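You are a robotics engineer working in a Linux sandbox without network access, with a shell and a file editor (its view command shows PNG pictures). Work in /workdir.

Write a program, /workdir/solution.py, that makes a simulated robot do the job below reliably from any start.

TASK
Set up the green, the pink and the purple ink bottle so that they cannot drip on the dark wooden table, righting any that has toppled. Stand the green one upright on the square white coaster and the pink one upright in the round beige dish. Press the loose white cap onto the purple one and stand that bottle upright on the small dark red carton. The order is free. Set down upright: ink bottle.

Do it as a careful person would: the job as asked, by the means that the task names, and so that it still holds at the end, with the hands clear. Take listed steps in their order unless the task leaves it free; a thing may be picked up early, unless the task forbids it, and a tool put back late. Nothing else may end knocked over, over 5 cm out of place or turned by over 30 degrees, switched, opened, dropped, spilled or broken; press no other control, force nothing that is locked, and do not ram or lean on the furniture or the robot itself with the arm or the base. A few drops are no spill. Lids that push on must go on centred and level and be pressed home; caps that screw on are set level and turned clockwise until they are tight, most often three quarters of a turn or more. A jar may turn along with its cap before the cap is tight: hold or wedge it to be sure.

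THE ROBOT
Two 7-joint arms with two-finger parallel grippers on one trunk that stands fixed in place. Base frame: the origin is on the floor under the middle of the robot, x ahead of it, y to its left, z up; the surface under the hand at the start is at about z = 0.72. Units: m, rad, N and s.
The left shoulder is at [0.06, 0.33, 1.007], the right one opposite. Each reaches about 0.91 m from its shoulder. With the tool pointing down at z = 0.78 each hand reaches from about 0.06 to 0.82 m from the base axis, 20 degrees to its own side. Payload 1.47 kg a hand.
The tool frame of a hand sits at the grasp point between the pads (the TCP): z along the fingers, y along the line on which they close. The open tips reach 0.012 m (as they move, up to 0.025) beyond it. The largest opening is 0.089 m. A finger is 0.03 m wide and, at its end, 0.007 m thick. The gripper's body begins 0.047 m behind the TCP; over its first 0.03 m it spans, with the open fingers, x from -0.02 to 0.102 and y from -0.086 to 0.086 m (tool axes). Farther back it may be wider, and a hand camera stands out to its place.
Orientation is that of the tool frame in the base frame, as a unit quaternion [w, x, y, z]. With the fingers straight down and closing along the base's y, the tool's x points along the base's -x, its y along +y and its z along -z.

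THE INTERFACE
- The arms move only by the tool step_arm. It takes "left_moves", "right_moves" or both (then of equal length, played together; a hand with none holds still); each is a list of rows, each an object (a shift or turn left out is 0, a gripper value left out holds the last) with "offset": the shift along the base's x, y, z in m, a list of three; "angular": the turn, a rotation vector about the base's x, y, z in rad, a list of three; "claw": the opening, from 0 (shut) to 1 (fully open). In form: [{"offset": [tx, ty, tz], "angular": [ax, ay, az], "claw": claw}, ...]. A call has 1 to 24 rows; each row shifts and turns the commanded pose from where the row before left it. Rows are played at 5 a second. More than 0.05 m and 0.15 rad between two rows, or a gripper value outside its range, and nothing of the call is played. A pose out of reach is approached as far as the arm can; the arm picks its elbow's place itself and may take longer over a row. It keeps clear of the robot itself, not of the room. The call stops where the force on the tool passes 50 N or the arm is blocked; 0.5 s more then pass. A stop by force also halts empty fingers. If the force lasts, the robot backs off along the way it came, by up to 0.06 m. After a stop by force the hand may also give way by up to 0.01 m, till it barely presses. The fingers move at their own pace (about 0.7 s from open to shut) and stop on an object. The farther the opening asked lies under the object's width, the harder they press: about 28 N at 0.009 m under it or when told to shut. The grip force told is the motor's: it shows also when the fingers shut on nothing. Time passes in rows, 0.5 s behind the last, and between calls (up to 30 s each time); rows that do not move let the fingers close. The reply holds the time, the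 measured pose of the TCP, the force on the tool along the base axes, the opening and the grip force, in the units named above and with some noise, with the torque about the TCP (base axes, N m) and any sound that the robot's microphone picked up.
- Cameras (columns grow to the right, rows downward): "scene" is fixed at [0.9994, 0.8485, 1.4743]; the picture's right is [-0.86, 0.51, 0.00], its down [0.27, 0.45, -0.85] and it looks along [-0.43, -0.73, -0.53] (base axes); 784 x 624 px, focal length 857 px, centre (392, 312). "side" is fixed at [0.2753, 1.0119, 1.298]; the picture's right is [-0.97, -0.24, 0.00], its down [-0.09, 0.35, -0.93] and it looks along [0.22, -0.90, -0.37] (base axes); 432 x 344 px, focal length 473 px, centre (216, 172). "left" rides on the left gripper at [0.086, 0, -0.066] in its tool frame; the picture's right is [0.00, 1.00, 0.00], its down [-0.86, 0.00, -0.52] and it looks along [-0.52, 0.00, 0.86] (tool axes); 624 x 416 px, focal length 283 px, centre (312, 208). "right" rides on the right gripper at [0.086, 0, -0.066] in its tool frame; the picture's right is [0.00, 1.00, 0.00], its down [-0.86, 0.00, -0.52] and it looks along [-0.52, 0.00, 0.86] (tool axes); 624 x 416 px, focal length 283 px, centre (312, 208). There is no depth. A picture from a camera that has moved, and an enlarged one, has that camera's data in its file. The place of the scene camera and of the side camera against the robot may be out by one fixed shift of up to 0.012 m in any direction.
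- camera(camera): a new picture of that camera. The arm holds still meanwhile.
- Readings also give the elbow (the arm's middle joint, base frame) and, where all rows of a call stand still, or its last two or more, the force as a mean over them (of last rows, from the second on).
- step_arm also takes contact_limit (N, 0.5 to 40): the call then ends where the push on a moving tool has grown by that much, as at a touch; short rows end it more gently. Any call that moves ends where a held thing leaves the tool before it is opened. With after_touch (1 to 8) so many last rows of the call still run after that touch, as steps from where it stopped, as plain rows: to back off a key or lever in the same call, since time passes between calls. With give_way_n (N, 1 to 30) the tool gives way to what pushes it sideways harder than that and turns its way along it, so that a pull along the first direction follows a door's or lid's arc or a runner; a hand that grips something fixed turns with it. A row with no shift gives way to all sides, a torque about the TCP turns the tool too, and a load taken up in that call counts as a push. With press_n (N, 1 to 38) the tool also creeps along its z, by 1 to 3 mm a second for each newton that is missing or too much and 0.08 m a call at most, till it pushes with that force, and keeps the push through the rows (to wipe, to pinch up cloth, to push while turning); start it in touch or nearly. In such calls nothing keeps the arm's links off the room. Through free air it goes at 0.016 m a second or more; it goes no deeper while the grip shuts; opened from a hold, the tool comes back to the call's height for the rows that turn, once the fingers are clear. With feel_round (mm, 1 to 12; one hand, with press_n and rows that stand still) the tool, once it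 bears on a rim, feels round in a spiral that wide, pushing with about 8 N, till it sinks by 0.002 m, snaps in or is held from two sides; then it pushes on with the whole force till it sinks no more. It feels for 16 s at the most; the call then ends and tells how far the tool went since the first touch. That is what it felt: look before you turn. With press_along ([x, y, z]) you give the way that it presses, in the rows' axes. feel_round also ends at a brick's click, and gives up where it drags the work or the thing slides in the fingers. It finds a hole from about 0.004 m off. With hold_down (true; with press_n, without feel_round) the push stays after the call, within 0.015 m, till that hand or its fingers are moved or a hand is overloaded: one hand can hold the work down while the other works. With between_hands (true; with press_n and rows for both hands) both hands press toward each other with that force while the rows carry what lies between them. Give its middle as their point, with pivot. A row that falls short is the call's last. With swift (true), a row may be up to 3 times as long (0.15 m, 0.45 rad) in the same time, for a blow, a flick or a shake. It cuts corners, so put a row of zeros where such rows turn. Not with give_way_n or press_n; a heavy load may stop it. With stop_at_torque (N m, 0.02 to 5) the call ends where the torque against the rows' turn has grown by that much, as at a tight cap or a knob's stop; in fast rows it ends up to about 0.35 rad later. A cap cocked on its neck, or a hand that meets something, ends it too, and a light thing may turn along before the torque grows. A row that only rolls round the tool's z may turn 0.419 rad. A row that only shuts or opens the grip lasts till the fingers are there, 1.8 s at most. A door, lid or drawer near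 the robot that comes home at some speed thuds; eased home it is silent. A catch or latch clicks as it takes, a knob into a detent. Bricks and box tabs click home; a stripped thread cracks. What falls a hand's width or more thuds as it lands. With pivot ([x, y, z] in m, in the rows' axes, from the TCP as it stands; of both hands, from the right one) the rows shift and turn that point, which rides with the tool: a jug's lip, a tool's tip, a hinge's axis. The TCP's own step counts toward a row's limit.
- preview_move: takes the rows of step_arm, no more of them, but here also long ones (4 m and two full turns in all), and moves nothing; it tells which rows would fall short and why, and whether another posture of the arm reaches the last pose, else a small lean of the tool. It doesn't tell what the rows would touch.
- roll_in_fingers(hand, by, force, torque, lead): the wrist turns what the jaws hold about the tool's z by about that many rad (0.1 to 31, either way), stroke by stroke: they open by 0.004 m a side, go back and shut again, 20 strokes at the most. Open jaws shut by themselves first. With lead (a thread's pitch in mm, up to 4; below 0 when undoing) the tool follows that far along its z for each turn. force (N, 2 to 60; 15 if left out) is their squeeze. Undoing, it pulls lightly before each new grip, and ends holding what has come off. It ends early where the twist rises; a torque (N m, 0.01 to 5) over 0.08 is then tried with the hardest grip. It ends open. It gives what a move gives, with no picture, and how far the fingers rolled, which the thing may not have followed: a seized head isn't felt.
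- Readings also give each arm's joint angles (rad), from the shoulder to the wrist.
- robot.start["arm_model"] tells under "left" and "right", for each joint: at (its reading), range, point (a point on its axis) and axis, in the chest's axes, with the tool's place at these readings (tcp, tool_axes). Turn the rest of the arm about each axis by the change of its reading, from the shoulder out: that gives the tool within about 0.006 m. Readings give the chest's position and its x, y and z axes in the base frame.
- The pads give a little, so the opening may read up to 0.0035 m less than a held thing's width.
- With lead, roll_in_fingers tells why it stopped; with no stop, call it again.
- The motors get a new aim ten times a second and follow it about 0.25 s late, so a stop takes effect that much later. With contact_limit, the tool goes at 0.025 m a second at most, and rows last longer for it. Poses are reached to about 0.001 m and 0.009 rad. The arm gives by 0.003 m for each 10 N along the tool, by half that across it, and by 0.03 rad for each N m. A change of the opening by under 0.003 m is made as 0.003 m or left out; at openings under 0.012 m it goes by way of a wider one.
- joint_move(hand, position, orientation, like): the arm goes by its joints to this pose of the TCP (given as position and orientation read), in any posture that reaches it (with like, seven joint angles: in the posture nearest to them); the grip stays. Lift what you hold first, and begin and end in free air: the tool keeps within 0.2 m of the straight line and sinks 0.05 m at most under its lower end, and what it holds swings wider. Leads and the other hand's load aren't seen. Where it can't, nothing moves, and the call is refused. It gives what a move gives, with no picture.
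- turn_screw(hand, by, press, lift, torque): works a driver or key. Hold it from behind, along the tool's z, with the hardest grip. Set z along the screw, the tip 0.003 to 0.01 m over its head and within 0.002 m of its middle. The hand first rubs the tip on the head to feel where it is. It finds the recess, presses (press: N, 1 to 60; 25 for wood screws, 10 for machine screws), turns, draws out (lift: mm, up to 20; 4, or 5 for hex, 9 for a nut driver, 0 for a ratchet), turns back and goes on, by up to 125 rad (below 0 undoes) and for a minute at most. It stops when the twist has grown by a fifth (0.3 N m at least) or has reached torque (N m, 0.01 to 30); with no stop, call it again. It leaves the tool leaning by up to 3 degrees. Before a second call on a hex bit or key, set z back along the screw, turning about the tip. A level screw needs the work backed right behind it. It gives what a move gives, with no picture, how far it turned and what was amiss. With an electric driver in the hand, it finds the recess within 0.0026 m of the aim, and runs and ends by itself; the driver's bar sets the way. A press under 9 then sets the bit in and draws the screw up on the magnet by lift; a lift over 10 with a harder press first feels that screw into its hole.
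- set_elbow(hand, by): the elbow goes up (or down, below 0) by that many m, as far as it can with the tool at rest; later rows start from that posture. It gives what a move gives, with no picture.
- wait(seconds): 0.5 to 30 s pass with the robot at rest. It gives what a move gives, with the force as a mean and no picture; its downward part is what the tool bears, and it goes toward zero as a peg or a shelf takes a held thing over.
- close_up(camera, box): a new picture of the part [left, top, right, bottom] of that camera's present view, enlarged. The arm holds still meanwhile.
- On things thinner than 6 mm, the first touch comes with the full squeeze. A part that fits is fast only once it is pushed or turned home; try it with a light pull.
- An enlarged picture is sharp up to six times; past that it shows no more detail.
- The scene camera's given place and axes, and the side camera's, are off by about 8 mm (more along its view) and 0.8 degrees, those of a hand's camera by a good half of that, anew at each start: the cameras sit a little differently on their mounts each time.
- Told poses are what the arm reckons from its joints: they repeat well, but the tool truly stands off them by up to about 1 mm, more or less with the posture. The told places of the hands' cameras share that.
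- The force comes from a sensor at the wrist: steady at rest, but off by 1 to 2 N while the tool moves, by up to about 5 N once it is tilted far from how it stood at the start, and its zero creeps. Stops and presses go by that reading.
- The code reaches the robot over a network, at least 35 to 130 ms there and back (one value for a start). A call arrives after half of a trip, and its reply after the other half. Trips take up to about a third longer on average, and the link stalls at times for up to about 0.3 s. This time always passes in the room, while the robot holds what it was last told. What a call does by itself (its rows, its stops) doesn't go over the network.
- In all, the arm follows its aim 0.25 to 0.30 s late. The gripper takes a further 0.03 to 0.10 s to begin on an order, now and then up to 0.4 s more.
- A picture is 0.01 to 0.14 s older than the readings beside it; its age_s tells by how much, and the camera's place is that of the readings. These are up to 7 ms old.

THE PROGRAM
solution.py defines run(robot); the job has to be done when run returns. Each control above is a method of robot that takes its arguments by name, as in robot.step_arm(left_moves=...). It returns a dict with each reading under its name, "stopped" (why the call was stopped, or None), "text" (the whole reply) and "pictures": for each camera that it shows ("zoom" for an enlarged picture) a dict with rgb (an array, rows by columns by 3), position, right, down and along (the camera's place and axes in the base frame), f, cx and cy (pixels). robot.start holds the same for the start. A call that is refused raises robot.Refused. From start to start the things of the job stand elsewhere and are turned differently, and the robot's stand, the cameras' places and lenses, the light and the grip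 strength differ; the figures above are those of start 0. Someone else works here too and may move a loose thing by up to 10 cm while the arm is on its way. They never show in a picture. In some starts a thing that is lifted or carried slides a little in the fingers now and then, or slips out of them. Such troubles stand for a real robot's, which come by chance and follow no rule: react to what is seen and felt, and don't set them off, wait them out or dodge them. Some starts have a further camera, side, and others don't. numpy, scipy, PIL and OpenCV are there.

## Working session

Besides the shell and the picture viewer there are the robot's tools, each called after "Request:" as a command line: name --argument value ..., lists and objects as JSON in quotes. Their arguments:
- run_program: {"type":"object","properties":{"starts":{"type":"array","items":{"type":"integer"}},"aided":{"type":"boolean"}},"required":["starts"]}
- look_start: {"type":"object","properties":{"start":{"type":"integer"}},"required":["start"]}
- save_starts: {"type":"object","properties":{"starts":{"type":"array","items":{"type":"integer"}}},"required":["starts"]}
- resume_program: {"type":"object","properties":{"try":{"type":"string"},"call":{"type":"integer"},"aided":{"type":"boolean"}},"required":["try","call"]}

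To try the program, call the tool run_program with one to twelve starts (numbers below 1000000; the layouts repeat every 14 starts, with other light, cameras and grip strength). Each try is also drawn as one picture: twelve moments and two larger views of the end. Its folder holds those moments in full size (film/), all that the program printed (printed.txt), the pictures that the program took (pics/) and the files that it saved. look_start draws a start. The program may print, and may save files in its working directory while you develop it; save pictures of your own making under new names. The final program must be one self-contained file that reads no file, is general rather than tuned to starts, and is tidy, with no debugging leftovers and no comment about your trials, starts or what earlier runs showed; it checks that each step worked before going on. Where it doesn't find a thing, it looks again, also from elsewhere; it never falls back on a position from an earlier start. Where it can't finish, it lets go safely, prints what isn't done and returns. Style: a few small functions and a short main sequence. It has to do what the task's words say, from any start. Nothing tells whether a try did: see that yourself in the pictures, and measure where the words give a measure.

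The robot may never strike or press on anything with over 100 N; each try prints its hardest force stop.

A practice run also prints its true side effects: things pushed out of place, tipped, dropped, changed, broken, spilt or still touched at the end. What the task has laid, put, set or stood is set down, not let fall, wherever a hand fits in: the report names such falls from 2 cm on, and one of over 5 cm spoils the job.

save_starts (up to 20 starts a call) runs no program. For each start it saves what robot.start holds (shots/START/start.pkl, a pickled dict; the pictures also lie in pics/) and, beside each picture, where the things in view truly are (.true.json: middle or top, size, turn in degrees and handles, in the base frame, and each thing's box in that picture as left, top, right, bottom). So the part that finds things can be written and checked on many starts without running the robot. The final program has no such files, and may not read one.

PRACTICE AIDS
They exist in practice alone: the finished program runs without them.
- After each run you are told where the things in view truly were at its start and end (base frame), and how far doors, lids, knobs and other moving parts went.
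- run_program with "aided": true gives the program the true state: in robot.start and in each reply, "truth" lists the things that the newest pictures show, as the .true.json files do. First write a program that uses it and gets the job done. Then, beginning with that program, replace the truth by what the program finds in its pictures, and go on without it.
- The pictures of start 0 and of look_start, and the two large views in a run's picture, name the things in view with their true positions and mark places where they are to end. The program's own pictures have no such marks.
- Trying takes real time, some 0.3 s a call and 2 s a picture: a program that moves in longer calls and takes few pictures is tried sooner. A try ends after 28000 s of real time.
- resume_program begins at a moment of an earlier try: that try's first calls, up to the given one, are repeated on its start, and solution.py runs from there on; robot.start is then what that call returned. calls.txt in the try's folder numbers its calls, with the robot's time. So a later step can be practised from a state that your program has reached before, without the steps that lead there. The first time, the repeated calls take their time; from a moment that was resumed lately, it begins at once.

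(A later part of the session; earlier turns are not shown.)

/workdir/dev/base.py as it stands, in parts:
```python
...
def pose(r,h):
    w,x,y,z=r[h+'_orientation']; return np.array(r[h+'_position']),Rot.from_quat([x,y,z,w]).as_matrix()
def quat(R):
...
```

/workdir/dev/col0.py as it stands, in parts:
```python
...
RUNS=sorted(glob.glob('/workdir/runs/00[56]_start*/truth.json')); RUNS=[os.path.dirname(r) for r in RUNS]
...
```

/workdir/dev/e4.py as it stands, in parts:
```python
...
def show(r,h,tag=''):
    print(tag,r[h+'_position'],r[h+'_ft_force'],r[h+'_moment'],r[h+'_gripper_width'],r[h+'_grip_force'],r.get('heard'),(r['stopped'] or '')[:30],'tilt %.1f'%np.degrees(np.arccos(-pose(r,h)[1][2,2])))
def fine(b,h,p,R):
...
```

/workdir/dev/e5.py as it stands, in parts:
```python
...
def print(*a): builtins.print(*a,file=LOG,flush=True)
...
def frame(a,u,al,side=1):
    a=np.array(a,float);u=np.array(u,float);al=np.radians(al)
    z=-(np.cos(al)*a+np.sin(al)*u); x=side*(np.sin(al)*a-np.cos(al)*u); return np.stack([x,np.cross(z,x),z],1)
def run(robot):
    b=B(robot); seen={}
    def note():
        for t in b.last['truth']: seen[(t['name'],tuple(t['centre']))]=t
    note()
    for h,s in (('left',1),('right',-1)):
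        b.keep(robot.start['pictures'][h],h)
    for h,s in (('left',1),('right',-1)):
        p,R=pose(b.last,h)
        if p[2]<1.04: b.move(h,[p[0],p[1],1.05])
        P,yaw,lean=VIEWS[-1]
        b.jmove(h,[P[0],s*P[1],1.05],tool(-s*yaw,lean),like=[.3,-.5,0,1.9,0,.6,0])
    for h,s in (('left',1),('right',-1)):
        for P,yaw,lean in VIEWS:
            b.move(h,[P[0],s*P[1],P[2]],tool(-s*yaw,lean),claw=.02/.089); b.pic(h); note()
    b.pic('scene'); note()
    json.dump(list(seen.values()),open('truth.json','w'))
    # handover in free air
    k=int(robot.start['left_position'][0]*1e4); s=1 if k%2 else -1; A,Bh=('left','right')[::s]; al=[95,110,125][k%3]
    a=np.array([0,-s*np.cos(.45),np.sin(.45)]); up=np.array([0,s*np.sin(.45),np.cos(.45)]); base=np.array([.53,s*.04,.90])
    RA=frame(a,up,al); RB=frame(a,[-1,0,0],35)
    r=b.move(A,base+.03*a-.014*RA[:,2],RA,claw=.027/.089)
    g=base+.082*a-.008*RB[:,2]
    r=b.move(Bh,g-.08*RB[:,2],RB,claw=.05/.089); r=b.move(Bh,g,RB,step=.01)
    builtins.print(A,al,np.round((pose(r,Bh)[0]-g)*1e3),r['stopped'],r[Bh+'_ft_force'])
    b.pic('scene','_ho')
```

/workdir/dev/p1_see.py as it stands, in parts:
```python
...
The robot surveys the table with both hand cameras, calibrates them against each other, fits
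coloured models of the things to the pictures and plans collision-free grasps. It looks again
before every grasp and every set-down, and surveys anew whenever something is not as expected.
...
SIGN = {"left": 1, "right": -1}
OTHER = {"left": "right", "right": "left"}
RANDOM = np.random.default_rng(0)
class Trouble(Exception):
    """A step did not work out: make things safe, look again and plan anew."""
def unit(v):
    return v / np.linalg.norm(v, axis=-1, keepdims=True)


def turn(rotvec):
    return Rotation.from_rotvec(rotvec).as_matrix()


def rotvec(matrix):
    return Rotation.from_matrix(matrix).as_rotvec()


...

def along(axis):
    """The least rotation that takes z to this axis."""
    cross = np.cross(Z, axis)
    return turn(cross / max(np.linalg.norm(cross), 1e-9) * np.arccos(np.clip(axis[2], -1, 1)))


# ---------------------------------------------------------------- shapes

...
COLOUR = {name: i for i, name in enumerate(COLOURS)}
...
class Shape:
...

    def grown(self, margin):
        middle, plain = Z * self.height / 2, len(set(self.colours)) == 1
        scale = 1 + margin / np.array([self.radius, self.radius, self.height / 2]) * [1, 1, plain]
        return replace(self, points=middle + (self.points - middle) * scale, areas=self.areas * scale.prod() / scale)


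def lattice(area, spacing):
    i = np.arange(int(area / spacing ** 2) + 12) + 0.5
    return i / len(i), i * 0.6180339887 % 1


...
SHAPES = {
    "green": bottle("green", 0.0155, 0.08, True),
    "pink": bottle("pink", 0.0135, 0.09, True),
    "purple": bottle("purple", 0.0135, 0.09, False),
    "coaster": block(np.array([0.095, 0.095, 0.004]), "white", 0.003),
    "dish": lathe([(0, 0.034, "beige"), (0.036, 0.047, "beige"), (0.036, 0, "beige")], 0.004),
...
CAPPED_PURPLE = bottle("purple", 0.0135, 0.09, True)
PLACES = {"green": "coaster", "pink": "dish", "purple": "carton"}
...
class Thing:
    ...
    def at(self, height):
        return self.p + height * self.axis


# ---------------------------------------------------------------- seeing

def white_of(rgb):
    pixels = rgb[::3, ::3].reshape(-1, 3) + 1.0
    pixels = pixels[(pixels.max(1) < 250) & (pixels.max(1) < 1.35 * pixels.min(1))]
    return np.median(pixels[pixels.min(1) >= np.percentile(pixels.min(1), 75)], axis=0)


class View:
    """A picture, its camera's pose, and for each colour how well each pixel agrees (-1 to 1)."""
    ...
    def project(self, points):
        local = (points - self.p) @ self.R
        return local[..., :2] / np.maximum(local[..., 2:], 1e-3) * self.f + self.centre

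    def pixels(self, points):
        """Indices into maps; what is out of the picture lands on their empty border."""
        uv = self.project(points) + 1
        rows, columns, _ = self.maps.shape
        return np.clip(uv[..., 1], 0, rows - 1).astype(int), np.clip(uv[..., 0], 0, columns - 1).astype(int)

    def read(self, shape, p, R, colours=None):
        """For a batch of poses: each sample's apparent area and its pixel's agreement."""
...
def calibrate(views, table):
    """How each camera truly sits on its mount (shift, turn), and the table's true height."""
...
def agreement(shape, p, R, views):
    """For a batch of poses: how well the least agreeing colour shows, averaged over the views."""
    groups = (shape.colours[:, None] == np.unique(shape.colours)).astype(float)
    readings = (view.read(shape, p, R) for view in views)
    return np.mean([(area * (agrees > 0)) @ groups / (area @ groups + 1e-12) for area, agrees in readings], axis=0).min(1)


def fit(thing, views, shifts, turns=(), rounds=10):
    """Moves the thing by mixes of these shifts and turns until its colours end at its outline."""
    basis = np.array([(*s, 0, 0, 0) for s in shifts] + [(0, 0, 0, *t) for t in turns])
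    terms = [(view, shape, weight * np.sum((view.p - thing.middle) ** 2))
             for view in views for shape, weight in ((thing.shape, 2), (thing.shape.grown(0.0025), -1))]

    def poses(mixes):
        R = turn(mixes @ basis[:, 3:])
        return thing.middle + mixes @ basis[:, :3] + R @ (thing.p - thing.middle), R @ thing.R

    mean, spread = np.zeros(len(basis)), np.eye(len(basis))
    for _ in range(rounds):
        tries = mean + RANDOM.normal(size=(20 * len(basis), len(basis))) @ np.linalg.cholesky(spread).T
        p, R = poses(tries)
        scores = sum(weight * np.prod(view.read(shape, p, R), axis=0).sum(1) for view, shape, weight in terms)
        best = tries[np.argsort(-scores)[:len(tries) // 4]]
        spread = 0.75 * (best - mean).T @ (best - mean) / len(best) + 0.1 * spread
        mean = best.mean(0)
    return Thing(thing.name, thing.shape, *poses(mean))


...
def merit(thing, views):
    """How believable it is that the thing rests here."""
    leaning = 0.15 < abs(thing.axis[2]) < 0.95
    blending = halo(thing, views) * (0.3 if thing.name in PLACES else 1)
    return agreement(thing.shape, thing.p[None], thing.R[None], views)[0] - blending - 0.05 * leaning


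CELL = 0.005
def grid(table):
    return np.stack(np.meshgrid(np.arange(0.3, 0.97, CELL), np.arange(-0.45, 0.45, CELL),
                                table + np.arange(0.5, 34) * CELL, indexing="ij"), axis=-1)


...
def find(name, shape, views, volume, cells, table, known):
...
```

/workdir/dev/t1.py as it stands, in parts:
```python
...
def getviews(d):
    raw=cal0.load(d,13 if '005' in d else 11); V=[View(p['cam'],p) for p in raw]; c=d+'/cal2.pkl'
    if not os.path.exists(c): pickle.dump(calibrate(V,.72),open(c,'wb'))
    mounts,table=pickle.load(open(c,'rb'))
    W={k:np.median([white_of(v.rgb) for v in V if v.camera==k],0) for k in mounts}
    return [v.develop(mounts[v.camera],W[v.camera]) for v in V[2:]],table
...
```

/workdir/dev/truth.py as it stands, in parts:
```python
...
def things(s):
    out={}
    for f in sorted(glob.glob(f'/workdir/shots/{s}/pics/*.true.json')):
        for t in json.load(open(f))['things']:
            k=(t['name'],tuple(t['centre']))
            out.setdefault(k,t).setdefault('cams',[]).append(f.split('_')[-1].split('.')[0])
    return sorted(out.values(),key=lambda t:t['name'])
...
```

View /workdir/dev/m0.png

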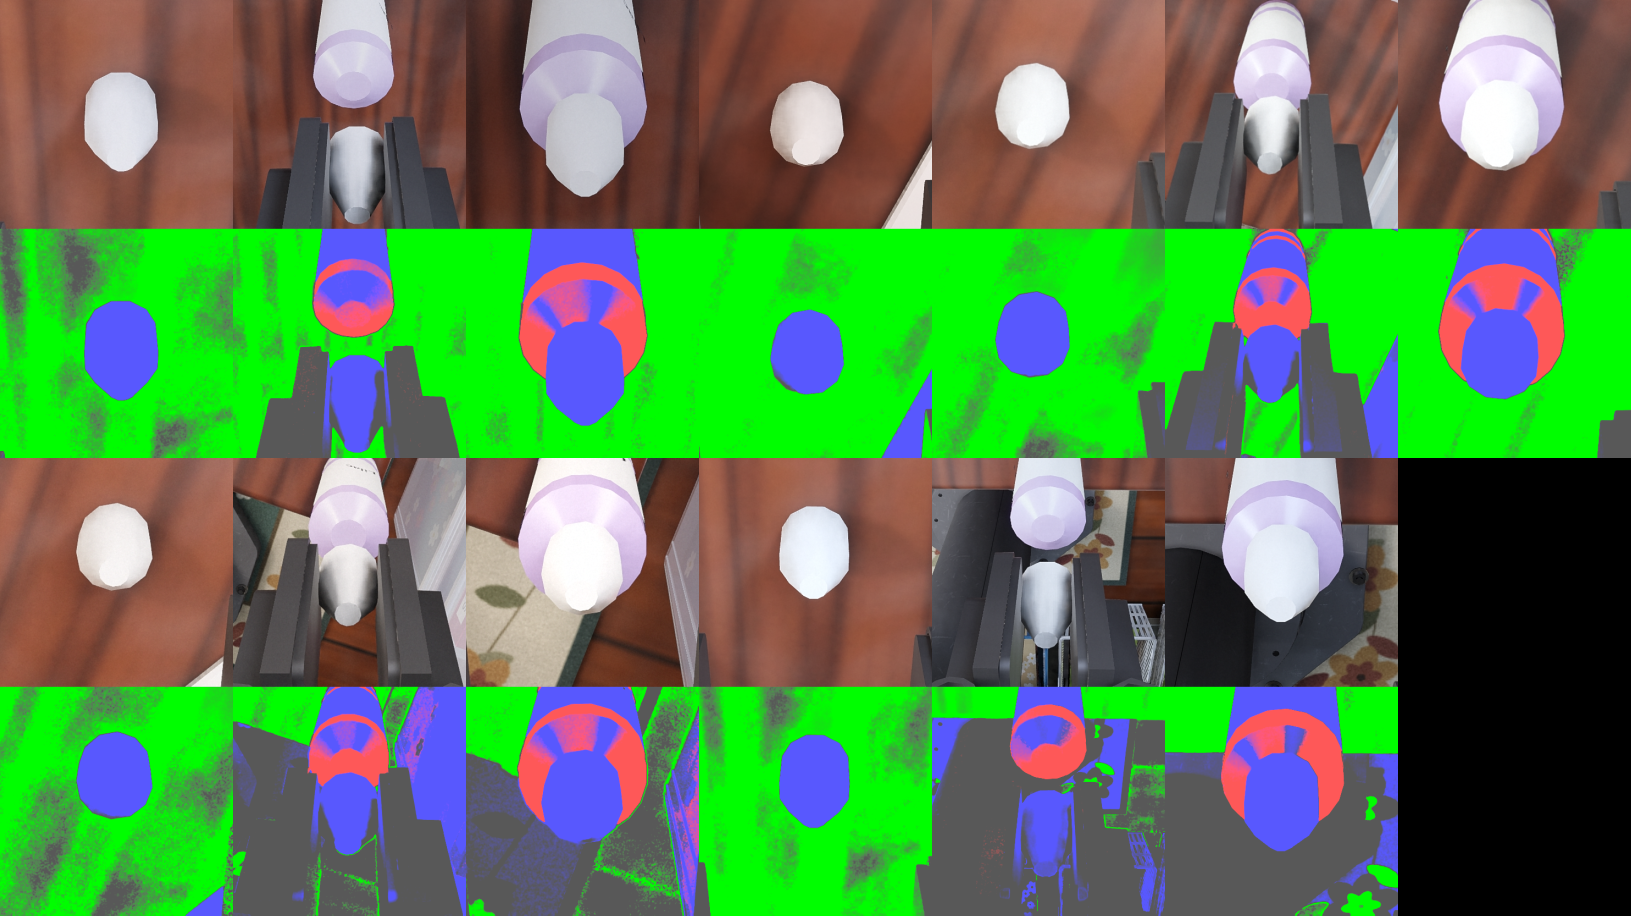

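```bash
cd /workdir/dev; python - <<'E'
s=open('p1_see.py').read()
a=s.index('\n    def grown'); b=s.index('\n\ndef lattice')
s=s[:a]+s[b:]
s=s.replace('''    terms = [(view, shape, weight * np.sum((view.p - thing.middle) ** 2))
             for view in views for shape, weight in ((thing.shape, 2), (thing.shape.grown(0.0025), -1))]
''','''    weights = [np.sum((view.p - thing.middle) ** 2) for view in views]
''').replace("scores = sum(weight * np.prod(view.read(shape, p, R), axis=0).sum(1) for view, shape, weight in terms)","scores = sum(w * np.prod(view.read(thing.shape, p, R), axis=0).sum(1) for view, w in zip(views, weights))")
s=s.replace("until its colours end at its outline.","until it best matches the views.")
a=s.index('def along'); b=s.index('# ---------------------------------------------------------------- shapes')
s=s[:a]+'''def along(axis, start=Z):
    """The least rotation that takes start to this axis."""
    return Rotation.align_vectors(axis, start)[0].as_matrix()


'''+s[b:]
s=s.replace('''        return self.p + height * self.axis
''','''        return self.p + height * self.axis

    def carried(self, p, R):
        """From the frame of a tool with this pose into the base frame."""
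        return replace(self, p=p + R @ self.p, R=R @ self.R)

    def gripped(self, p, R):
        """Into the frame of a tool with this pose, centred between its fingers."""
        middle, axis = (self.middle - p) @ R * [1, 0, 1], unit(self.axis @ R * [1, 0, 1])
        return replace(self, p=middle - axis * self.shape.height / 2, R=turn(Y * np.arctan2(axis[0], axis[2])))
''')
s+='''

def vacated(thing, views):
    """Whether bare table shows where the thing was."""
    bare = own = 0
    for view in views:
        area, agrees = view.read(thing.shape, thing.p[None], thing.R[None])
        table = view.read(thing.shape, thing.p[None], thing.R[None], COLOUR["table"])[1]
        bare += area[table > 0.5].sum() / area.sum()
        own += area[agrees > 0].sum() / area.sum()
    return bare > max(0.3, 0.5 * own)


def registered(views, thing):
    """The views that show this thing well, each shifted to show it exactly at its place."""
    for view in views:
        seen = fit(thing, [view], view.R.T[:2] * 0.0012)
        if agreement(seen.shape, seen.p[None], seen.R[None], [view])[0] > 0.25:
            view.p = view.p + thing.p - seen.p
            yield view


def carve(views, cells, things):
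    """Surface points of whatever else stands on the table, and the middle of its freest patch."""
    table = np.array([view.maps[(*view.pixels(cells), COLOUR["table"])] for view in views])
    seen, through = (table != 0).sum(0), (table > 0.9).sum(0)
    bare = ndimage.binary_opening((table[..., 0] > 0).sum(0) >= np.maximum(3, seen[..., 0] / 2), np.ones((3, 3)))
    if not bare.any():
        raise Trouble("the table is not in view")
    top, known = np.zeros((2, *bare.shape), np.uint8)
    cv2.fillConvexPoly(top, cv2.convexHull(np.int32(np.argwhere(bare)[:, ::-1])), 1)
    for thing in things:
        footprint = np.int32(np.round((thing.points - cells[0, 0, 0])[:, 1::-1] / CELL))
        cv2.fillConvexPoly(known, cv2.convexHull(footprint), 1)
    solid = (through == 0) & (seen >= 3) & ~ndimage.binary_dilation(known, iterations=2)[..., None]
    solid[..., 0] &= top > 0
    for k in range(1, solid.shape[2]):  # only what rises from the table, with little overhang
        solid[..., k] &= ndimage.maximum_filter(solid[..., k - 1], 3 if k % 6 == 1 else 1)
    room = ndimage.distance_transform_edt(top & ~solid.any(2) & (known == 0)) * (cells[:, :, 0, 0] < 0.6)
    free = cells[(*np.unravel_index(room.argmax(), room.shape), 0)] - Z * CELL / 2
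    return cells[solid & ~ndimage.binary_erosion(solid)], free
'''
open('p1_see.py','w').write(s)
E
cat > p2_act.py <<'E'


# ---------------------------------------------------------------- hands

FINGER_TIP = 0.025
FULL_OPENING = 0.089
REST_POSTURE = [0.3, -0.5, 0, 1.9, 0, 0.6, 0]
# The left hand's survey: x, y, height over the table, heading, lean. It rests at the last one.
VIEWPOINTS = np.array([(0.50, 0.07, 0.31, -0.09, 0.58), (0.72, 0.08, 0.27, -0.17, 0.38),
                       (0.66, 0.28, 0.28, -1.48, 0.91), (0.44, 0.28, 0.31, -0.61, 0.87)])


def leaning(yaw, lean):
    """The tool's axes when it leans from straight down towards a heading, the camera on top."""
    return turn(np.multiply.outer(yaw, Z)) @ turn(-Y * lean) @ np.diag([1.0, -1, -1])


def hand_boxes(opening, held=None):
    """Low and high corners of boxes round the hand's +y half and its load, in the tool's frame."""
    w = opening / 2
    boxes = [((-0.015, w, 0.012), (0.015, w + 0.007, FINGER_TIP)),
             ((-0.015, w, -0.016), (0.015, w + 0.013, 0.012)),
             ((-0.016, w, -0.033), (0.016, w + 0.026, -0.016)),
             ((-0.02, w, -0.047), (0.02, w + 0.044, -0.033)),
             ((-0.027, -1, -0.09), (0.027, max(0.051, w + 0.05), -0.047)),
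             ((-0.04, -1, -0.16), (0.04, 0.052, -0.09)),
             ((-0.052, -1, -0.3), (0.052, 0.052, -0.16)),
             ((0, -1, -0.13), (0.103, 0.013, -0.049))]
    if held:
        r = held.shape.radius
        boxes += [(held.at(h) - r, held.at(h) + r) for h in np.linspace(r, held.shape.height - r, 5)]
    return np.array(boxes)


def corners(boxes):
    picks = itertools.product((0, 1), (-1, 1), (0, 1))
    return np.concatenate([np.c_[boxes[:, i, 0], side * boxes[:, 1, 1], boxes[:, k, 2]] for i, side, k in picks])


def clearance(p, R, boxes, obstacles):
    """The gap between the boxes and the points, up to 0.03 m; below zero where they overlap."""
    local = (obstacles - p) @ R
    local[:, 1] = abs(local[:, 1])
    local = local[((local > boxes[:, 0].min(0) - 0.03) & (local < boxes[:, 1].max(0) + 0.03)).all(1), None]
    return np.maximum(boxes[:, 0] - local, local - boxes[:, 1]).max(2).min(initial=0.03)


def tool_pose(grip, p, axis, near):
    """The tool's pose, turned least from near, that puts the gripped thing's base and axis here."""
    R = along(axis, near @ grip.axis) @ near
    return p - R @ grip.p, R


def kept_above(floor, p, R, opening):
    """How far back along its axis the tool must stay for its fingertips to clear the floor."""
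    lowest = p[..., 2] + (R[..., 2, :] @ corners(hand_boxes(opening)[:1]).T).min(-1)
    return np.maximum(floor + 0.002 - lowest, 0) / np.maximum(-R[..., 2, 2], 0.01)


class Hand:
    def __init__(self, robot, name, readings):
        self.robot, self.name, self.readings = robot, name, readings
        self.sign = SIGN[name]
        self.shoulder = np.array([0.06, 0.33 * self.sign, 1.007])
        self.held = None  # the thing in the fingers, in the tool's frame
        self.engaged = None  # the opening that frees the fingers, while they are round a thing

    @property
    def pose(self):
        w, x, y, z = self.readings[self.name + "_orientation"]
        return np.array(self.readings[self.name + "_position"]), Rotation.from_quat([x, y, z, w]).as_matrix()

    @property
    def width(self):
        return self.readings[self.name + "_gripper_width"]

    @property
    def load(self):
        return self.held.carried(*self.pose)

    def viewpoint(self, spot, table):
        x, y, height, yaw, lean = spot
        return np.array([x, self.sign * y, table + height]), leaning(self.sign * yaw, lean)

    def strain(self, p, R):
        """How near these poses come to the end of the arm's reach and of the wrist's twist."""
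        wrist = p - 0.247 * R[:, :, 2] - self.shoulder
        reach = np.hypot(np.hypot(wrist[:, 0], wrist[:, 1]) - 0.076, wrist[:, 2])
        easy = leaning(np.arctan2(wrist[:, 1], wrist[:, 0]), 0.6)
        twist = np.linalg.norm(rotvec(R @ easy.transpose(0, 2, 1)), axis=1)
        return np.exp((reach - 0.625) / 0.01) + 0.15 * twist ** 2 + np.exp((twist - 2.3) / 0.1)

    def path(self, start, end, step=0.045):
        """Poses from start to end; the wrist turns by way of its middle range."""
        middle = leaning(-0.4 * self.sign, 0.6)
        a, b = (np.r_[p, rotvec(R @ middle.T)] for p, R in (start, end))
        count = max(np.linalg.norm(b[:3] - a[:3]), np.linalg.norm(b[3:] - a[3:]) / 3) / step
        steps = np.linspace(a, b, int(count) + 2)
        return steps[:, :3], turn(steps[:, 3:]) @ middle

    def rows(self, start, end, step):
        p, R = self.path(start, end, step)
        return [{"offset": shift.tolist(), "angular": twist.tolist()}
                for shift, twist in zip(np.diff(p, axis=0), rotvec(R[1:] @ R[:-1].transpose(0, 2, 1)))]

    def reaches(self, poses):
        rows = [row for a, b in zip([self.pose] + poses, poses) for row in self.rows(a, b, 0.25)]
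        try:
            reply = self.robot.preview_move(**{self.name + "_moves": rows})
        except self.robot.Refused:
            return False
        return self.name + " hand would fall short" not in reply

    def check_load(self):
        if self.held and self.width < 2 * self.held.shape.radius - 0.0045:
            name, self.held = self.held.name, None
            raise Trouble(f"the {name} left the fingers")

    def play(self, rows, **options):
        reply = self.robot.step_arm(**{self.name + "_moves": rows}, **options)
        self.readings.update(reply)
        self.check_load()
        return reply

    def move(self, p, R=None, opening=None, **options):
        R = self.pose[1] if R is None else R
        rows = self.rows(self.pose, (p, R), 0.03 if self.held else 0.045)
        if opening is not None:
            rows[0]["claw"] = opening / FULL_OPENING
        for i in range(0, len(rows), 24):
            stopped = self.play(rows[i:i + 24], **options)["stopped"]
            if stopped:
                raise Trouble(f"the {self.name} hand was stopped: {stopped}")
        if np.linalg.norm(self.pose[0] - p) > 0.008 or np.linalg.norm(rotvec(R @ self.pose[1].T)) > 0.06:
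            raise Trouble(f"the {self.name} hand fell short")

    def move_exactly(self, p, R, **options):
        self.move(p, R, **options)
        for _ in range(3):
            error = p - self.pose[0]
            if np.linalg.norm(error) > 0.0006:
                self.play([{"offset": (0.6 * error).tolist()}, {}])

    def touch_down(self, most):
        """Sinks gently until the hand meets something; returns whether it did."""
        rows = [{"offset": [0, 0, -0.0012]}] * min(24, int(most / 0.0012))
        return bool(self.play(rows, contact_limit=2)["stopped"])

    def set_fingers(self, opening):
        self.play([{"claw": opening / FULL_OPENING}])

    def grip(self, thing):
        diameter = 2 * thing.shape.radius
        self.set_fingers(diameter - 0.008)
        if not -0.004 < self.width - diameter < 0.002:
            raise Trouble(f"the fingers did not close on the {thing.name}")
        self.held = thing.gripped(*self.pose)

    def let_go(self):
        self.held = None
        self.set_fingers(self.engaged)
        p, R = self.pose
        self.engaged = None
        self.move(p - 0.065 * R[:, 2])

    def rest(self, table):
        """Rises and goes to the last viewpoint, in an easy posture of the arm."""
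        p, R = self.viewpoint(VIEWPOINTS[-1], table)
        here = self.pose[0]
        if np.linalg.norm(here - p) < 0.01:
            return
        if here[2] < p[2]:
            inward = unit((self.shoulder - here) * [1, 1, 0]) * 0.2 * (p[2] - here[2])
            self.move(np.r_[here[:2], p[2]] + inward)
        try:
            self.readings.update(self.robot.joint_move(
                hand=self.name, position=p.tolist(), like=REST_POSTURE,
                orientation=np.roll(Rotation.from_matrix(R).as_quat(), 1).tolist()))
        except self.robot.Refused:
            self.move(p, R)


# ---------------------------------------------------------------- planning

def grip_of(thing, angle, height, depth=0.007):
    """The thing in the tool's frame, held at this height, its axis this many degrees off the wrist."""
    R = turn(Y * np.radians(180 - angle))
    return replace(thing, p=Z * depth - height * R[:, 2], R=R)


def setting_grips(thing):
    """Grips with which the thing can be set down upright, each with its drawback."""
    if thing.name == "cap":
        choices = [(0, 0.007, 0), (12, 0.007, 0.3), (-12, 0.007, 0.3), (88, 0.017, 3), (-88, 0.017, 3)]
        return [(grip_of(thing, angle, height, 0.019), cost) for angle, height, cost in choices]
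    top = thing.shape.height - 0.022 * (thing.shape is not SHAPES["purple"])
    return [(grip_of(thing, side * angle, top - below), 0.2 * (angle < 20) + 5 * below)
            for side in (1, -1) for angle in (5, 20, 35, 50, 65) for below in (0.015, 0.026)]


def passing_grips(thing):
    """Grips near the base that leave the top free for the other hand."""
    return [(grip_of(thing, side * angle, height), 1 + abs(height - 0.028) * 30 + abs(angle - 100) / 100)
            for side in (1, -1) for angle in (70, 85, 100, 112, 125) for height in (0.012, 0.02, 0.028, 0.036)]


def stance(hand, grip, p, axis, obstacles, table, floor=0.0):
    """The cheapest ways for the hand to have a thing at this place: (cost, tool's p, tool's R, gap)."""
    opening = 2 * grip.shape.radius + 0.008
    boxes = hand_boxes(opening)
    R = along(axis) @ turn(np.outer(np.arange(24) * np.pi / 12, Z)) @ grip.R.T
    p = p - R @ grip.p
    back = kept_above(floor, p, R, opening)
    p = p - back[:, None] * R[:, :, 2]
    cost = hand.strain(p, R) + 20 * back
    body = (p[:, 2:] + R[:, 2] @ corners(boxes[1:]).T).min(1) - table
    ways = []
    for i in np.flatnonzero((cost < 6) & (back < 0.0175) & (body > 0.005)):
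        gap = clearance(p[i], R[i], boxes, obstacles)
        ways.append((cost[i] + 3 * np.exp(-gap / 0.004) + 0.5 * np.exp(-gap / 0.012), p[i], R[i], gap))
    return sorted(ways, key=lambda way: way[0])[:3]


def opening_for(thing, gap):
    return 2 * thing.shape.radius + 0.008 + np.clip(gap - 0.004, 0, 0.014)


@dataclass
class Plan:
    cost: float
    hand: Hand
    grip: Thing
    taking: tuple
    setting: tuple


# ---------------------------------------------------------------- the job

class Job:
    def __init__(self, robot):
        self.robot, self.readings = robot, dict(robot.start)
        self.hands = {name: Hand(robot, name, self.readings) for name in SIGN}
        self.table, self.mounts, self.whites = 0.72, None, None
        self.things, self.clutter, self.free_spot = {}, np.empty((0, 3)), None
        self.capped, self.surveys = False, 0

    # ---- looking

    def picture(self, camera):
        return View(camera, self.robot.camera(camera=camera)["pictures"][camera])

    def develop(self, views):
        return [view.develop(self.mounts[view.camera], self.whites[view.camera]) for view in views]

    def tour(self):
        """Pictures from the survey's viewpoints, a little different each time."""
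        shifts = (self.surveys > 0) * RANDOM.uniform(-1, 1, (4, 5)) * [0.02, 0.02, 0, 0.15, 0.05]
        shifts[-1] = 0
        self.surveys += 1
        free = [hand for hand in self.hands.values() if not hand.held]
        views = [self.picture(hand.name) for hand in self.hands.values() if hand.held]
        for hand in free:
            hand.rest(self.table)
        for hand in free:
            for spot in (VIEWPOINTS + shifts)[2 * (len(free) < 2):]:
                hand.move(*hand.viewpoint(spot, self.table), opening=0.02)
                views.append(self.picture(hand.name))
        return views + [self.picture("scene")]

    def survey(self):
        """Looks from all round and finds every thing that is not in a hand."""
        views = self.tour()
        if not self.mounts:
            first = [View(name, self.robot.start["pictures"][name]) for name in SIGN]
            self.mounts, self.table = calibrate(first + views, self.table)
            self.whites = {name: np.median([white_of(v.rgb) for v in views if v.camera == name], axis=0)
                           for name in self.mounts}
        views, cells = self.develop(views), grid(self.table)
        volume = sum(view.maps[view.pixels(cells)] > 0 for view in views) / len(views)
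        held = [hand.held.name for hand in self.hands.values() if hand.held]
        before, self.things = self.things, {}
        for name, shape in SHAPES.items():
            if name in held or name == "cap" and self.capped:
                continue
            if held and name in before and not vacated(before[name], views):
                self.things[name] = before[name]
                continue
            shape = CAPPED_PURPLE if name == "purple" and self.capped else shape
            thing = find(name, shape, views, volume, cells, self.table, list(self.things.values()))
            if name == "cap" and "purple" in self.things:
                thing = max(thing, self.cap_on_top(views), key=lambda cap: merit(cap, views))
            if merit(thing, views) > 0.25:
                self.things[name] = thing
        if not held:
            self.clutter, self.free_spot = carve(views, cells, self.things.values())

    def cap_on_top(self, views):
        purple = self.things["purple"]
        return fit(Thing("cap", SHAPES["cap"], purple.at(0.09), purple.R), views, purple.R.T[:2] * 0.0015)

    def check_scene(self):
        """Makes sure that nothing has been moved; returns the pictures."""
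        views = self.develop([self.picture(camera) for camera in ("left", "right", "scene")])
        for name, thing in self.things.items():
            if vacated(thing, views):
                raise Trouble(f"the {name} is not where it was")
        return views

    def look(self, point, radius):
        """Enlarged pictures of a place, after a check of the whole scene."""
        close = []
        for view in self.check_scene():
            size, centre = np.array(view.rgb.shape[1::-1]), view.project(point)
            half = radius * view.f / np.linalg.norm(point - view.p)
            if (centre > 0).all() and (centre < size).all():
                box = np.r_[np.maximum(centre - half, 0), np.minimum(centre + half, size)]
                reply = self.robot.close_up(camera=view.camera, box=[int(edge) for edge in box])
                close.append(View(view.camera, reply["pictures"]["zoom"]))
        if not close:
            raise Trouble("no camera sees the place")
        return self.develop(close)

    def refit(self, name, views):
        """Corrects a resting thing's place on the level where it is known to rest."""
        old = self.things[name]
        turns = [] if old.upright else [Z * 0.002 / old.shape.height]
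        new = self.things[name] = fit(old, views, [X * 0.002, Y * 0.002], turns)
        if np.linalg.norm(new.p - old.p) > 0.008 or not shows(new, views):
            raise Trouble(f"the {name} does not look as expected")
        return new

    def refit_load(self, hand, views):
        """Finds out whether the held thing has slid or turned in the fingers."""
        (p, R), load = hand.pose, hand.load
        seen = fit(load, views, R.T[::2] * load.shape.height / 20, [R[:, 1] * 0.12], rounds=14)
        if not shows(seen, views):
            raise Trouble(f"the {load.name} is not seen in the hand")
        if np.linalg.norm(seen.points - load.points, axis=1).max() > 0.003:
            hand.held = seen.gripped(p, R)

    # ---- planning

    def obstacles(self, *but):
        return np.concatenate([self.clutter] + [t.points[::2] for name, t in self.things.items() if name not in but])

    def other_hand(self, hand):
        """Points that fill the other hand."""
        other = self.hands[OTHER[hand.name]]
        points = np.concatenate([np.mgrid[low[0]:high[0]:5j, max(low[1], 0):high[1]:4j, low[2]:high[2]:5j].reshape(3, -1).T
                                 for low, high in hand_boxes(other.width)])
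        p, R = other.pose
        return p + np.r_[points, points * [1, -1, 1]] @ R.T

    def seat(self, support):
        """Where a thing's base belongs on this support (None: on the bare table)."""
        if support is None:
            return self.free_spot
        return self.things[support].at(0.005 if support == "dish" else self.things[support].shape.height)

    def meeting(self, giver):
        """Base and axis of a bottle that this hand holds out to the other."""
        return np.array([0.53, 0.04 * giver.sign, self.table + 0.18]), unit(np.array([0, -giver.sign, 0.48]))

    def plans(self, thing, hand, grips, p, axis, support=None):
        """The ways for this hand to take the thing and bring its base and axis there."""
        giver = self.hands[OTHER[hand.name]]
        here, there = self.obstacles(thing.name), self.obstacles(thing.name, support)
        here = np.r_[here, self.other_hand(hand)] if giver.held else here
        floor = thing.points[:, 2].min() * (not giver.held)
        for grip, drawback in grips:
            takings = stance(hand, grip, thing.p, thing.axis, here, self.table, floor)
            settings = takings and stance(hand, grip, p, axis, there, self.table)
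            for taking, setting in itertools.product(takings, settings[:1]):
                yield Plan(drawback + taking[0] + setting[0], hand, grip, taking, setting)

    def best_plan(self, thing, support, hands):
        """The cheapest plan that the arm can follow; a bottle may be taken to be handed over."""
        plans = []
        for hand in hands:
            plans += self.plans(thing, hand, setting_grips(thing), self.seat(support), Z, support)
            if len(hands) > 1 and not thing.upright and thing.name in PLACES:
                plans += self.plans(thing, hand, passing_grips(thing), *self.meeting(hand))
        for plan in sorted(plans, key=lambda plan: plan.cost)[:20]:
            (p, R), (q, S) = plan.taking[1:3], plan.setting[1:3]
            if plan.hand.reaches([(p - 0.07 * R[:, 2], R), (p, R), (p + 0.1 * Z, R), (q + 0.06 * Z, S), (q, S)]):
                return plan
        return None

    # ---- acting

    def travel(self, hand, p, R, opening=None):
        """Up, across and down to a pose, no higher than needed to clear everything."""
        start, R0 = hand.pose
        boxes = hand_boxes(max(hand.width, opening or 0), hand.held)
        obstacles = np.r_[self.obstacles(), self.other_hand(hand)]
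        routes = [(np.r_[start[:2], max(start[2], z)], np.r_[p[:2], max(p[2], z)])
                  for z in np.arange(min(start[2], p[2]), self.table + 0.33, 0.015)] or [(start, p)]

        def worth(route):
            poses = list(zip(*hand.path((route[0], R0), (route[1], R), 0.02)))
            lowest = min(q[2] + (corners(boxes) @ S[2]).min() for q, S in poses) - self.table
            return min(0.02, lowest, *(clearance(q, S, boxes, obstacles) for q, S in poses))

        up, over = max(routes, key=worth)
        if up[2] > start[2] + 0.001:
            hand.move(up)
        hand.move(over, R, opening)
        if over[2] > p[2] + 0.001:
            hand.move(p, R)

    def take(self, plan, thing):
        """Grips a thing that rests or that the other hand holds out."""
        hand, giver = plan.hand, self.hands[OTHER[plan.hand.name]]
        _, p, R, gap = plan.taking
        opening = opening_for(thing, gap)
        self.travel(hand, p - 0.07 * R[:, 2], R, opening)
        views = self.look(thing.middle, 0.015 + 0.55 * thing.shape.height)
        if giver.held:
            self.refit_load(giver, views)
            if np.linalg.norm(giver.load.middle - thing.middle) > 0.008:
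                raise Trouble(f"the {thing.name} has slid in the fingers")
        thing = giver.load if giver.held else self.refit(thing.name, views)
        p, R = tool_pose(plan.grip, thing.p, thing.axis, R)
        if not giver.held:
            p = p - R[:, 2] * kept_above(thing.points[:, 2].min(), p, R, opening)
        hand.move(p - 0.055 * R[:, 2], R)
        hand.engaged = opening
        hand.move_exactly(p, R, contact_limit=6)
        self.check_scene()
        hand.grip(thing)
        self.things.pop(thing.name, None)
        if giver.held:
            giver.let_go()
            giver.rest(self.table)

    def setting_way(self, hand, support):
        ways = stance(hand, hand.held, self.seat(support), Z, self.obstacles(support), self.table)
        return next((way for way in ways if way[0] < 8 and hand.reaches([(way[1] + 0.06 * Z, way[2]), way[1:3]])), None)

    def hand_over(self, giver, support):
        ways = stance(giver, giver.held, *self.meeting(giver), self.obstacles(), self.table)
        if not ways:
            raise Trouble(f"the {giver.held.name} cannot be held out")
        self.travel(giver, *ways[0][1:3])
        self.refit_load(giver, self.look(giver.load.middle, 0.07))
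        giver.engaged = opening_for(giver.held, 0.03)
        plan = self.best_plan(giver.load, support, [self.hands[OTHER[giver.name]]])
        if plan is None or plan.taking[3] < 0.001:
            raise Trouble(f"the other hand cannot get at the {giver.held.name}")
        self.take(plan, giver.load)
        return plan.hand

    def set_down(self, hand, support, way):
        """Stands the held thing on the support, lets go and sees that it stands."""
        _, p, R, gap = way
        name, hover = hand.held.name, Z * (0.05 if support == "dish" else 0.025)
        for _ in range(4):
            self.travel(hand, p + hover, R) if np.linalg.norm(hand.pose[0] - p - hover) > 0.02 else hand.move(p + hover, R)
            views = self.look(self.seat(support) + hover, 0.035 if name == "cap" else 0.1)
            if support:
                self.refit(support, views)
            self.refit_load(hand, views)
            aim, (p, R) = p, tool_pose(hand.held, self.seat(support), Z, R)
            if np.linalg.norm(p - aim) < 0.005 and hand.load.axis[2] > np.cos(0.05):
                break
        else:
            raise Trouble(f"the {name} keeps sliding in the fingers")
        hand.move_exactly(p + 0.008 * Z, R, contact_limit=5)
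        if not hand.touch_down(0.02):
            raise Trouble(f"the {name} found no footing")
        self.check_scene()
        load = hand.load
        self.things[name] = replace(load, p=np.r_[load.p[:2], self.seat(support)[2]], R=np.eye(3))
        hand.engaged = opening_for(load, gap)
        hand.let_go()
        self.refit(name, self.look(load.middle, 0.015 + 0.55 * load.shape.height))

    def deliver(self, hand, support):
        """Brings what the hand holds to the support, by way of the other hand if need be."""
        way = self.setting_way(hand, support)
        if way is None:
            hand = self.hand_over(hand, support)
            way = self.setting_way(hand, support)
        if way is None:
            raise Trouble(f"the {hand.held.name} cannot be set down")
        self.set_down(hand, support, way)
        hand.rest(self.table)

    def pressing_way(self):
        """The hand and pose for shut fingertips on the tip of the purple bottle's cap."""
        tip = Thing("cap", SHAPES["cap"], Z * (FINGER_TIP + 0.022), turn(Y * np.pi))
        obstacles = self.obstacles("cap", "purple")
        ways = [(way, hand) for hand in self.hands.values()
                for way in stance(hand, tip, self.seat("purple"), Z, obstacles, self.table)]
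        return min(ways, key=lambda pair: pair[0][0], default=None)

    def press_cap(self):
        """Presses the cap straight down until it snaps on, if it sits centred."""
        (_, p, R, _), hand = self.pressing_way()
        self.travel(hand, p + 0.025 * Z, R, 0.02)
        views = self.look(self.seat("purple"), 0.035)
        purple = self.refit("purple", views)
        cap = self.things["cap"] = self.cap_on_top(list(registered(views, purple)) or views)
        if not shows(cap, views):
            raise Trouble("the cap is not on the bottle")
        if np.linalg.norm((cap.p - purple.p)[:2]) > 0.0016:
            return
        p = cap.at(0.022 + FINGER_TIP)
        hand.set_fingers(0)
        hand.move_exactly(p + 0.007 * Z, R, contact_limit=5)
        if not hand.touch_down(0.013):
            raise Trouble("the fingers did not meet the cap")
        (p, R), sent = hand.pose, np.zeros(6)
        while not self.capped and sent[2] > -0.045 and self.readings[hand.name + "_ft_force"][2] < 42:
            drift = np.r_[(p - hand.pose[0])[:2] * 0.7, -0.002, rotvec(R @ hand.pose[1].T) * 0.5]
            reply = hand.play([{"offset": drift[:3].tolist(), "angular": drift[3:].tolist()}, {}])
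            sent += drift
            self.capped = any(sound in str(reply.get("heard")) for sound in ("snap", "click"))
            if reply["stopped"] or hand.pose[0][2] < p[2] - 0.008:
                break
        hand.play([{"offset": (-sent[:3] / 3).tolist(), "angular": (-sent[3:] / 3).tolist()}] * 3)
        hand.move(p + 0.04 * Z, R)
        if not self.capped:
            raise Trouble("the cap did not snap on")
        del self.things["cap"]
        self.things["purple"] = replace(purple, shape=CAPPED_PURPLE)
        hand.rest(self.table)

    # ---- deciding

    def stands_on(self, name, support, slack):
        if name not in self.things or support not in self.things:
            return False
        off = self.things[name].p - self.seat(support)
        return self.things[name].upright and np.linalg.norm(off[:2]) < slack and abs(off[2]) < 0.008

    def undone(self):
        bottles = [name for name in ("pink", "green", "purple") if not self.stands_on(name, PLACES[name], 0.017)]
        return bottles + ["cap"] * (not self.capped)

    def destination(self, name):
        """The purple bottle stays on the table (None) until it has its cap."""
        return "purple" if name == "cap" else None if name == "purple" and not self.capped else PLACES[name]

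    def next_moves(self):
        """What could be moved now, in the order preferred."""
        for name in self.undone():
            if name == "purple" and not self.capped and name in self.things:
                pressing = self.things[name].upright and self.pressing_way()
                name = "cap" if pressing and pressing[0][0] < 3 and not self.stands_on(name, "carton", 0.05) else name
            elif name == "cap":
                continue
            if {name, self.destination(name)} <= {None, *self.things}:
                yield name

    def advance(self):
        """Does the next piece of the job."""
        for hand in self.hands.values():
            if hand.held:
                if self.destination(hand.held.name) not in {None, *self.things}:
                    raise Trouble(f"the {self.destination(hand.held.name)} is not in sight")
                return self.deliver(hand, self.destination(hand.held.name))
        if self.stands_on("cap", "purple", 0.0016):
            return self.press_cap()
        plans = []
        for name in self.next_moves():
            plan = self.best_plan(self.things[name], self.destination(name), list(self.hands.values()))
            plans += [plan] * bool(plan)
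            if plan and plan.taking[3] > 0.006 and plan.setting[3] > 0.006:
                plans = [plan]
                break
        plan = min(plans, key=lambda plan: plan.cost, default=None)
        if plan is None or plan.cost > 15:
            raise Trouble("no safe move is in sight")
        for hand in self.hands.values():
            if hand is not plan.hand:
                hand.rest(self.table)
        self.take(plan, self.things[plan.grip.name])

    def back_off(self):
        """After trouble: frees empty fingers and lifts a load clear."""
        for hand in self.hands.values():
            try:
                hand.check_load()
                if hand.held and hand.load.points[:, 2].min() < self.table + 0.13:
                    hand.move(hand.pose[0] + Z * (self.table + 0.13 - hand.load.points[:, 2].min()))
                elif hand.engaged and not hand.held:
                    hand.let_go()
            except (Trouble, self.robot.Refused) as trouble:
                print("While backing off:", trouble)

    def give_up_load(self):
        """Lowers whatever is still held onto the bare table and lets go."""
        for hand in self.hands.values():
            if hand.held:
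                load, (p, R) = hand.load, hand.pose
                p = p + np.r_[(self.free_spot - load.middle)[:2], self.table - load.points[:, 2].min()]
                self.travel(hand, p + 0.05 * Z, R)
                hand.play([{"offset": [0, 0, -0.003]}] * 22, contact_limit=3)
                hand.let_go()
                hand.rest(self.table)


def run(robot):
    job = Job(robot)
    for _ in range(12):
        try:
            job.survey()
            if not job.undone():
                print("All three bottles stand in their places and the purple one is capped.")
                return
            for _ in range(14):
                if job.undone():
                    job.advance()
        except (Trouble, robot.Refused) as trouble:
            print("Looking again:", trouble)
            job.back_off()
    try:
        job.give_up_load()
    except (Trouble, robot.Refused) as trouble:
        print("While letting go:", trouble)
    print("Not done:", ", ".join(job.undone()) or "the last check")
E
python - <<'E'
s=open('/workdir/dev/p1_see.py').read()
s=s.replace('''def fit(thing''','''def shows(thing, views):
    return any(agreement(thing.shape, thing.p[None], thing.R[None], [view])[0] > 0.35 for view in views)


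def fit(thing''').replace("        if agreement(seen.shape, seen.p[None], seen.R[None], [view])[0] > 0.25:","        if shows(seen, [view]):")
s=s.replace("    leaning = 0.15","    propped = 0.15").replace("0.05 * leaning","0.05 * propped")
open('/workdir/dev/p1_see.py','w').write(s)
E
cat p1_see.py p2_act.py > sol.py; wc -l sol.py
cat > t5.py <<'E'
import sys; sys.path.insert(0,'/workdir/dev')
import t1,col0,time,pickle,os,sol
from sol import *
class Fake:
    class Refused(Exception): pass
    def __init__(s):
        s.start={}
        for h,g in SIGN.items():
            s.start[h+'_position']=[.44,.28*g,1.03]; s.start[h+'_orientation']=np.roll(Rotation.from_matrix(leaning(-g*.61,.87)).as_quat(),1); s.start[h+'_gripper_width']=.02
    def preview_move(s,**k): return {}
def desc(pl):
    if pl is None: return 'none'
    g=pl.grip; al=np.degrees(np.arctan2(g.axis[0],-g.axis[2])); h=-(g.p-Z*.007)@g.axis
    hd=lambda R: np.degrees(np.arctan2(R[0,1],-R[1,1]))
    return '%s %.1f a%d h%d hd%d/%d gap%d/%d'%(pl.hand.name[0],pl.cost,round(al),round(h*1e3),hd(pl.taking[2]),hd(pl.setting[2]),pl.taking[3]*1e3,pl.setting[3]*1e3)
for d in [col0.RUNS[int(i)] for i in sys.argv[1:]] or col0.RUNS:
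    j=Job(Fake()); c=d+'/world.pkl'
    if not os.path.exists(c):
        V,table=t1.getviews(d); cells=grid(table); vol=sum(v.maps[v.pixels(cells)]>0 for v in V)/len(V); T={}
        for n,s in SHAPES.items(): T[n]=find(n,s,V,vol,cells,table,list(T.values()))
        pickle.dump((table,{n:(t.p,t.R) for n,t in T.items()},carve(V,cells,T.values())),open(c,'wb'))
    j.table,T,(j.clutter,j.free_spot)=pickle.load(open(c,'rb')); j.things={n:Thing(n,SHAPES[n],*t) for n,t in T.items()}; t0=time.time(); o=d[-7:]
    for n,s in (('pink','dish'),('green','coaster'),('cap','purple'),('purple','carton')):
        if n=='purple': j.things[n].shape=CAPPED_PURPLE
        o+=' | '+n[:3]+' '+desc(j.best_plan(j.things[n],s,list(j.hands.values())))
    j.things['purple'].shape=SHAPES['purple']; w=j.pressing_way()
    print(o,'| press %.1f'%w[0][0],len(j.clutter),j.free_spot[:2].round(2),'t%.0f'%(time.time()-t0),flush=True)
E
python t5.py
```

```text
1022 sol.py
start28 | pin l 2.4 a100 h36 hd-15/-66 gap7/30 | gre l 0.3 a50 h65 hd-45/-45 gap19/30 | cap r 0.4 a0 h19 hd75/0 gap23/30 | pur l 0.2 a50 h75 hd-29/-15 gap27/26 | press 0.1 32779 [0.6  0.19] t4
start29 | pin l 2.1 a70 h36 hd-16/-66 gap13/30 | gre l 0.2 a35 h65 hd-15/-45 gap23/30 | cap l 1.6 a12 h19 hd-90/-45 gap9/10 | pur l 0.3 a50 h75 hd-45/-15 gap19/26 | press 0.3 32176 [0.6  0.19] t5
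start30 | pin l 1.7 a100 h28 hd-37/-66 gap13/30 | gre l 0.4 a35 h65 hd-45/-15 gap15/30 | cap r 1.3 a12 h19 hd75/15 gap30/7 | pur r 0.3 a50 h75 hd0/29 gap21/26 | press 0.2 32340 [0.6  0.21] t4
start31 | pin r 5.9 a100 h12 hd-15/66 gap0/30 | gre l 0.2 a35 h65 hd-29/-45 gap30/30 | cap r 0.4 a0 h19 hd59/0 gap15/30 | pur l 0.2 a35 h75 hd-60/-29 gap30/30 | press 0.1 23560 [ 0.55 -0.24] t2
start32 | pin l 1.8 a100 h28 hd-9/-66 gap12/30 | gre l 0.3 a35 h65 hd-15/-60 gap26/22 | cap l 0.2 a0 h19 hd-45/-29 gap30/30 | pur r 0.3 a65 h75 hd15/29 gap30/20 | press 0.1 35357 [ 0.5  -0.03] t4
start33 | pin r 3.3 a85 h36 hd-32/66 gap4/30 | gre l 0.4 a50 h65 hd-29/-45 gap19/16 | cap r 0.3 a0 h19 hd75/29 gap30/30 | pur r 0.2 a50 h75 hd29/29 gap30/28 | press 0.1 22243 [ 0.54 -0.21] t2
start34 | pin r 1.9 a65 h64 hd-31/0 gap7/23 | gre l 0.2 a35 h65 hd-29/-45 gap30/28 | cap r 0.5 a0 h19 hd0/29 gap13/30 | pur r 0.2 a35 h75 hd29/29 gap30/30 | press 0.1 24445 [ 0.48 -0.23] t3
start35 | pin r 1.7 a100 h28 hd-6/66 gap14/30 | gre l 0.2 a35 h65 hd-29/-45 gap30/30 | cap r 1.5 a12 h19 hd75/15 gap30/6 | pur r 1.5 a50 h75 hd29/-15 gap5/17 | press 0.6 23299 [0.6  0.21] t3
start36 | pin l 9.3 a125 h12 hd-5/-66 gap-2/30 | gre l 0.2 a50 h65 hd-15/-45 gap30/27 | cap l 0.2 a0 h19 hd-45/-60 gap30/30 | pur l 0.2 a35 h75 hd-60/-29 gap30/26 | press 0.1 27407 [0.6  0.19] t3
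start37 | pin l 1.9 a100 h28 hd-14/-66 gap12/30 | gre l 0.3 a35 h65 hd-29/-15 gap22/23 | cap r 0.6 a0 h19 hd89/29 gap11/30 | pur r 0.2 a50 h75 hd29/29 gap30/30 | press 0.1 23209 [ 0.5  -0.13] t3
start39 | pin l 2.2 a112 h28 hd-23/-66 gap9/30 | gre l 0.4 a20 h65 hd-60/-45 gap18/30 | cap r 0.4 a0 h19 hd0/15 gap15/30 | pur r 0.3 a35 h75 hd15/29 gap18/30 | press 0.1 32451 [0.6  0.19] t4
start40 | pin l 3.1 a100 h28 hd-8/-66 gap3/30 | gre l 0.2 a35 h65 hd-29/-45 gap29/26 | cap l 0.3 a0 h19 hd-60/-60 gap28/29 | pur l 0.2 a50 h75 hd-45/-29 gap30/30 | press 0.1 24732 [ 0.49 -0.23] t3
start41 | pin l 4.7 a85 h36 hd-9/-66 gap2/30 | gre l 0.2 a35 h65 hd-15/-60 gap30/30 | cap l 3.0 a0 h19 hd-29/-29 gap25/0 | pur l 2.2 a35 h64 hd-150/-60 gap4/21 | press 0.8 37660 [0.6  0.24] t5
start43 | pin l 2.2 a70 h36 hd-16/-66 gap13/30 | gre l 0.2 a35 h65 hd-29/-45 gap23/30 | cap r 1.3 a12 h19 hd75/29 gap10/12 | pur r 0.2 a50 h75 hd15/29 gap25/30 | press 0.2 24981 [ 0.47 -0.15] t3
start45 | pin r 6.5 a100 h12 hd-15/66 gap-1/30 | gre l 0.2 a35 h65 hd-29/-45 gap30/30 | cap r 1.3 a0 h19 hd59/-29 gap15/6 | pur l 1.0 a35 h64 hd-29/-29 gap7/30 | press 0.7 26290 [ 0.54 -0.23] t2
```

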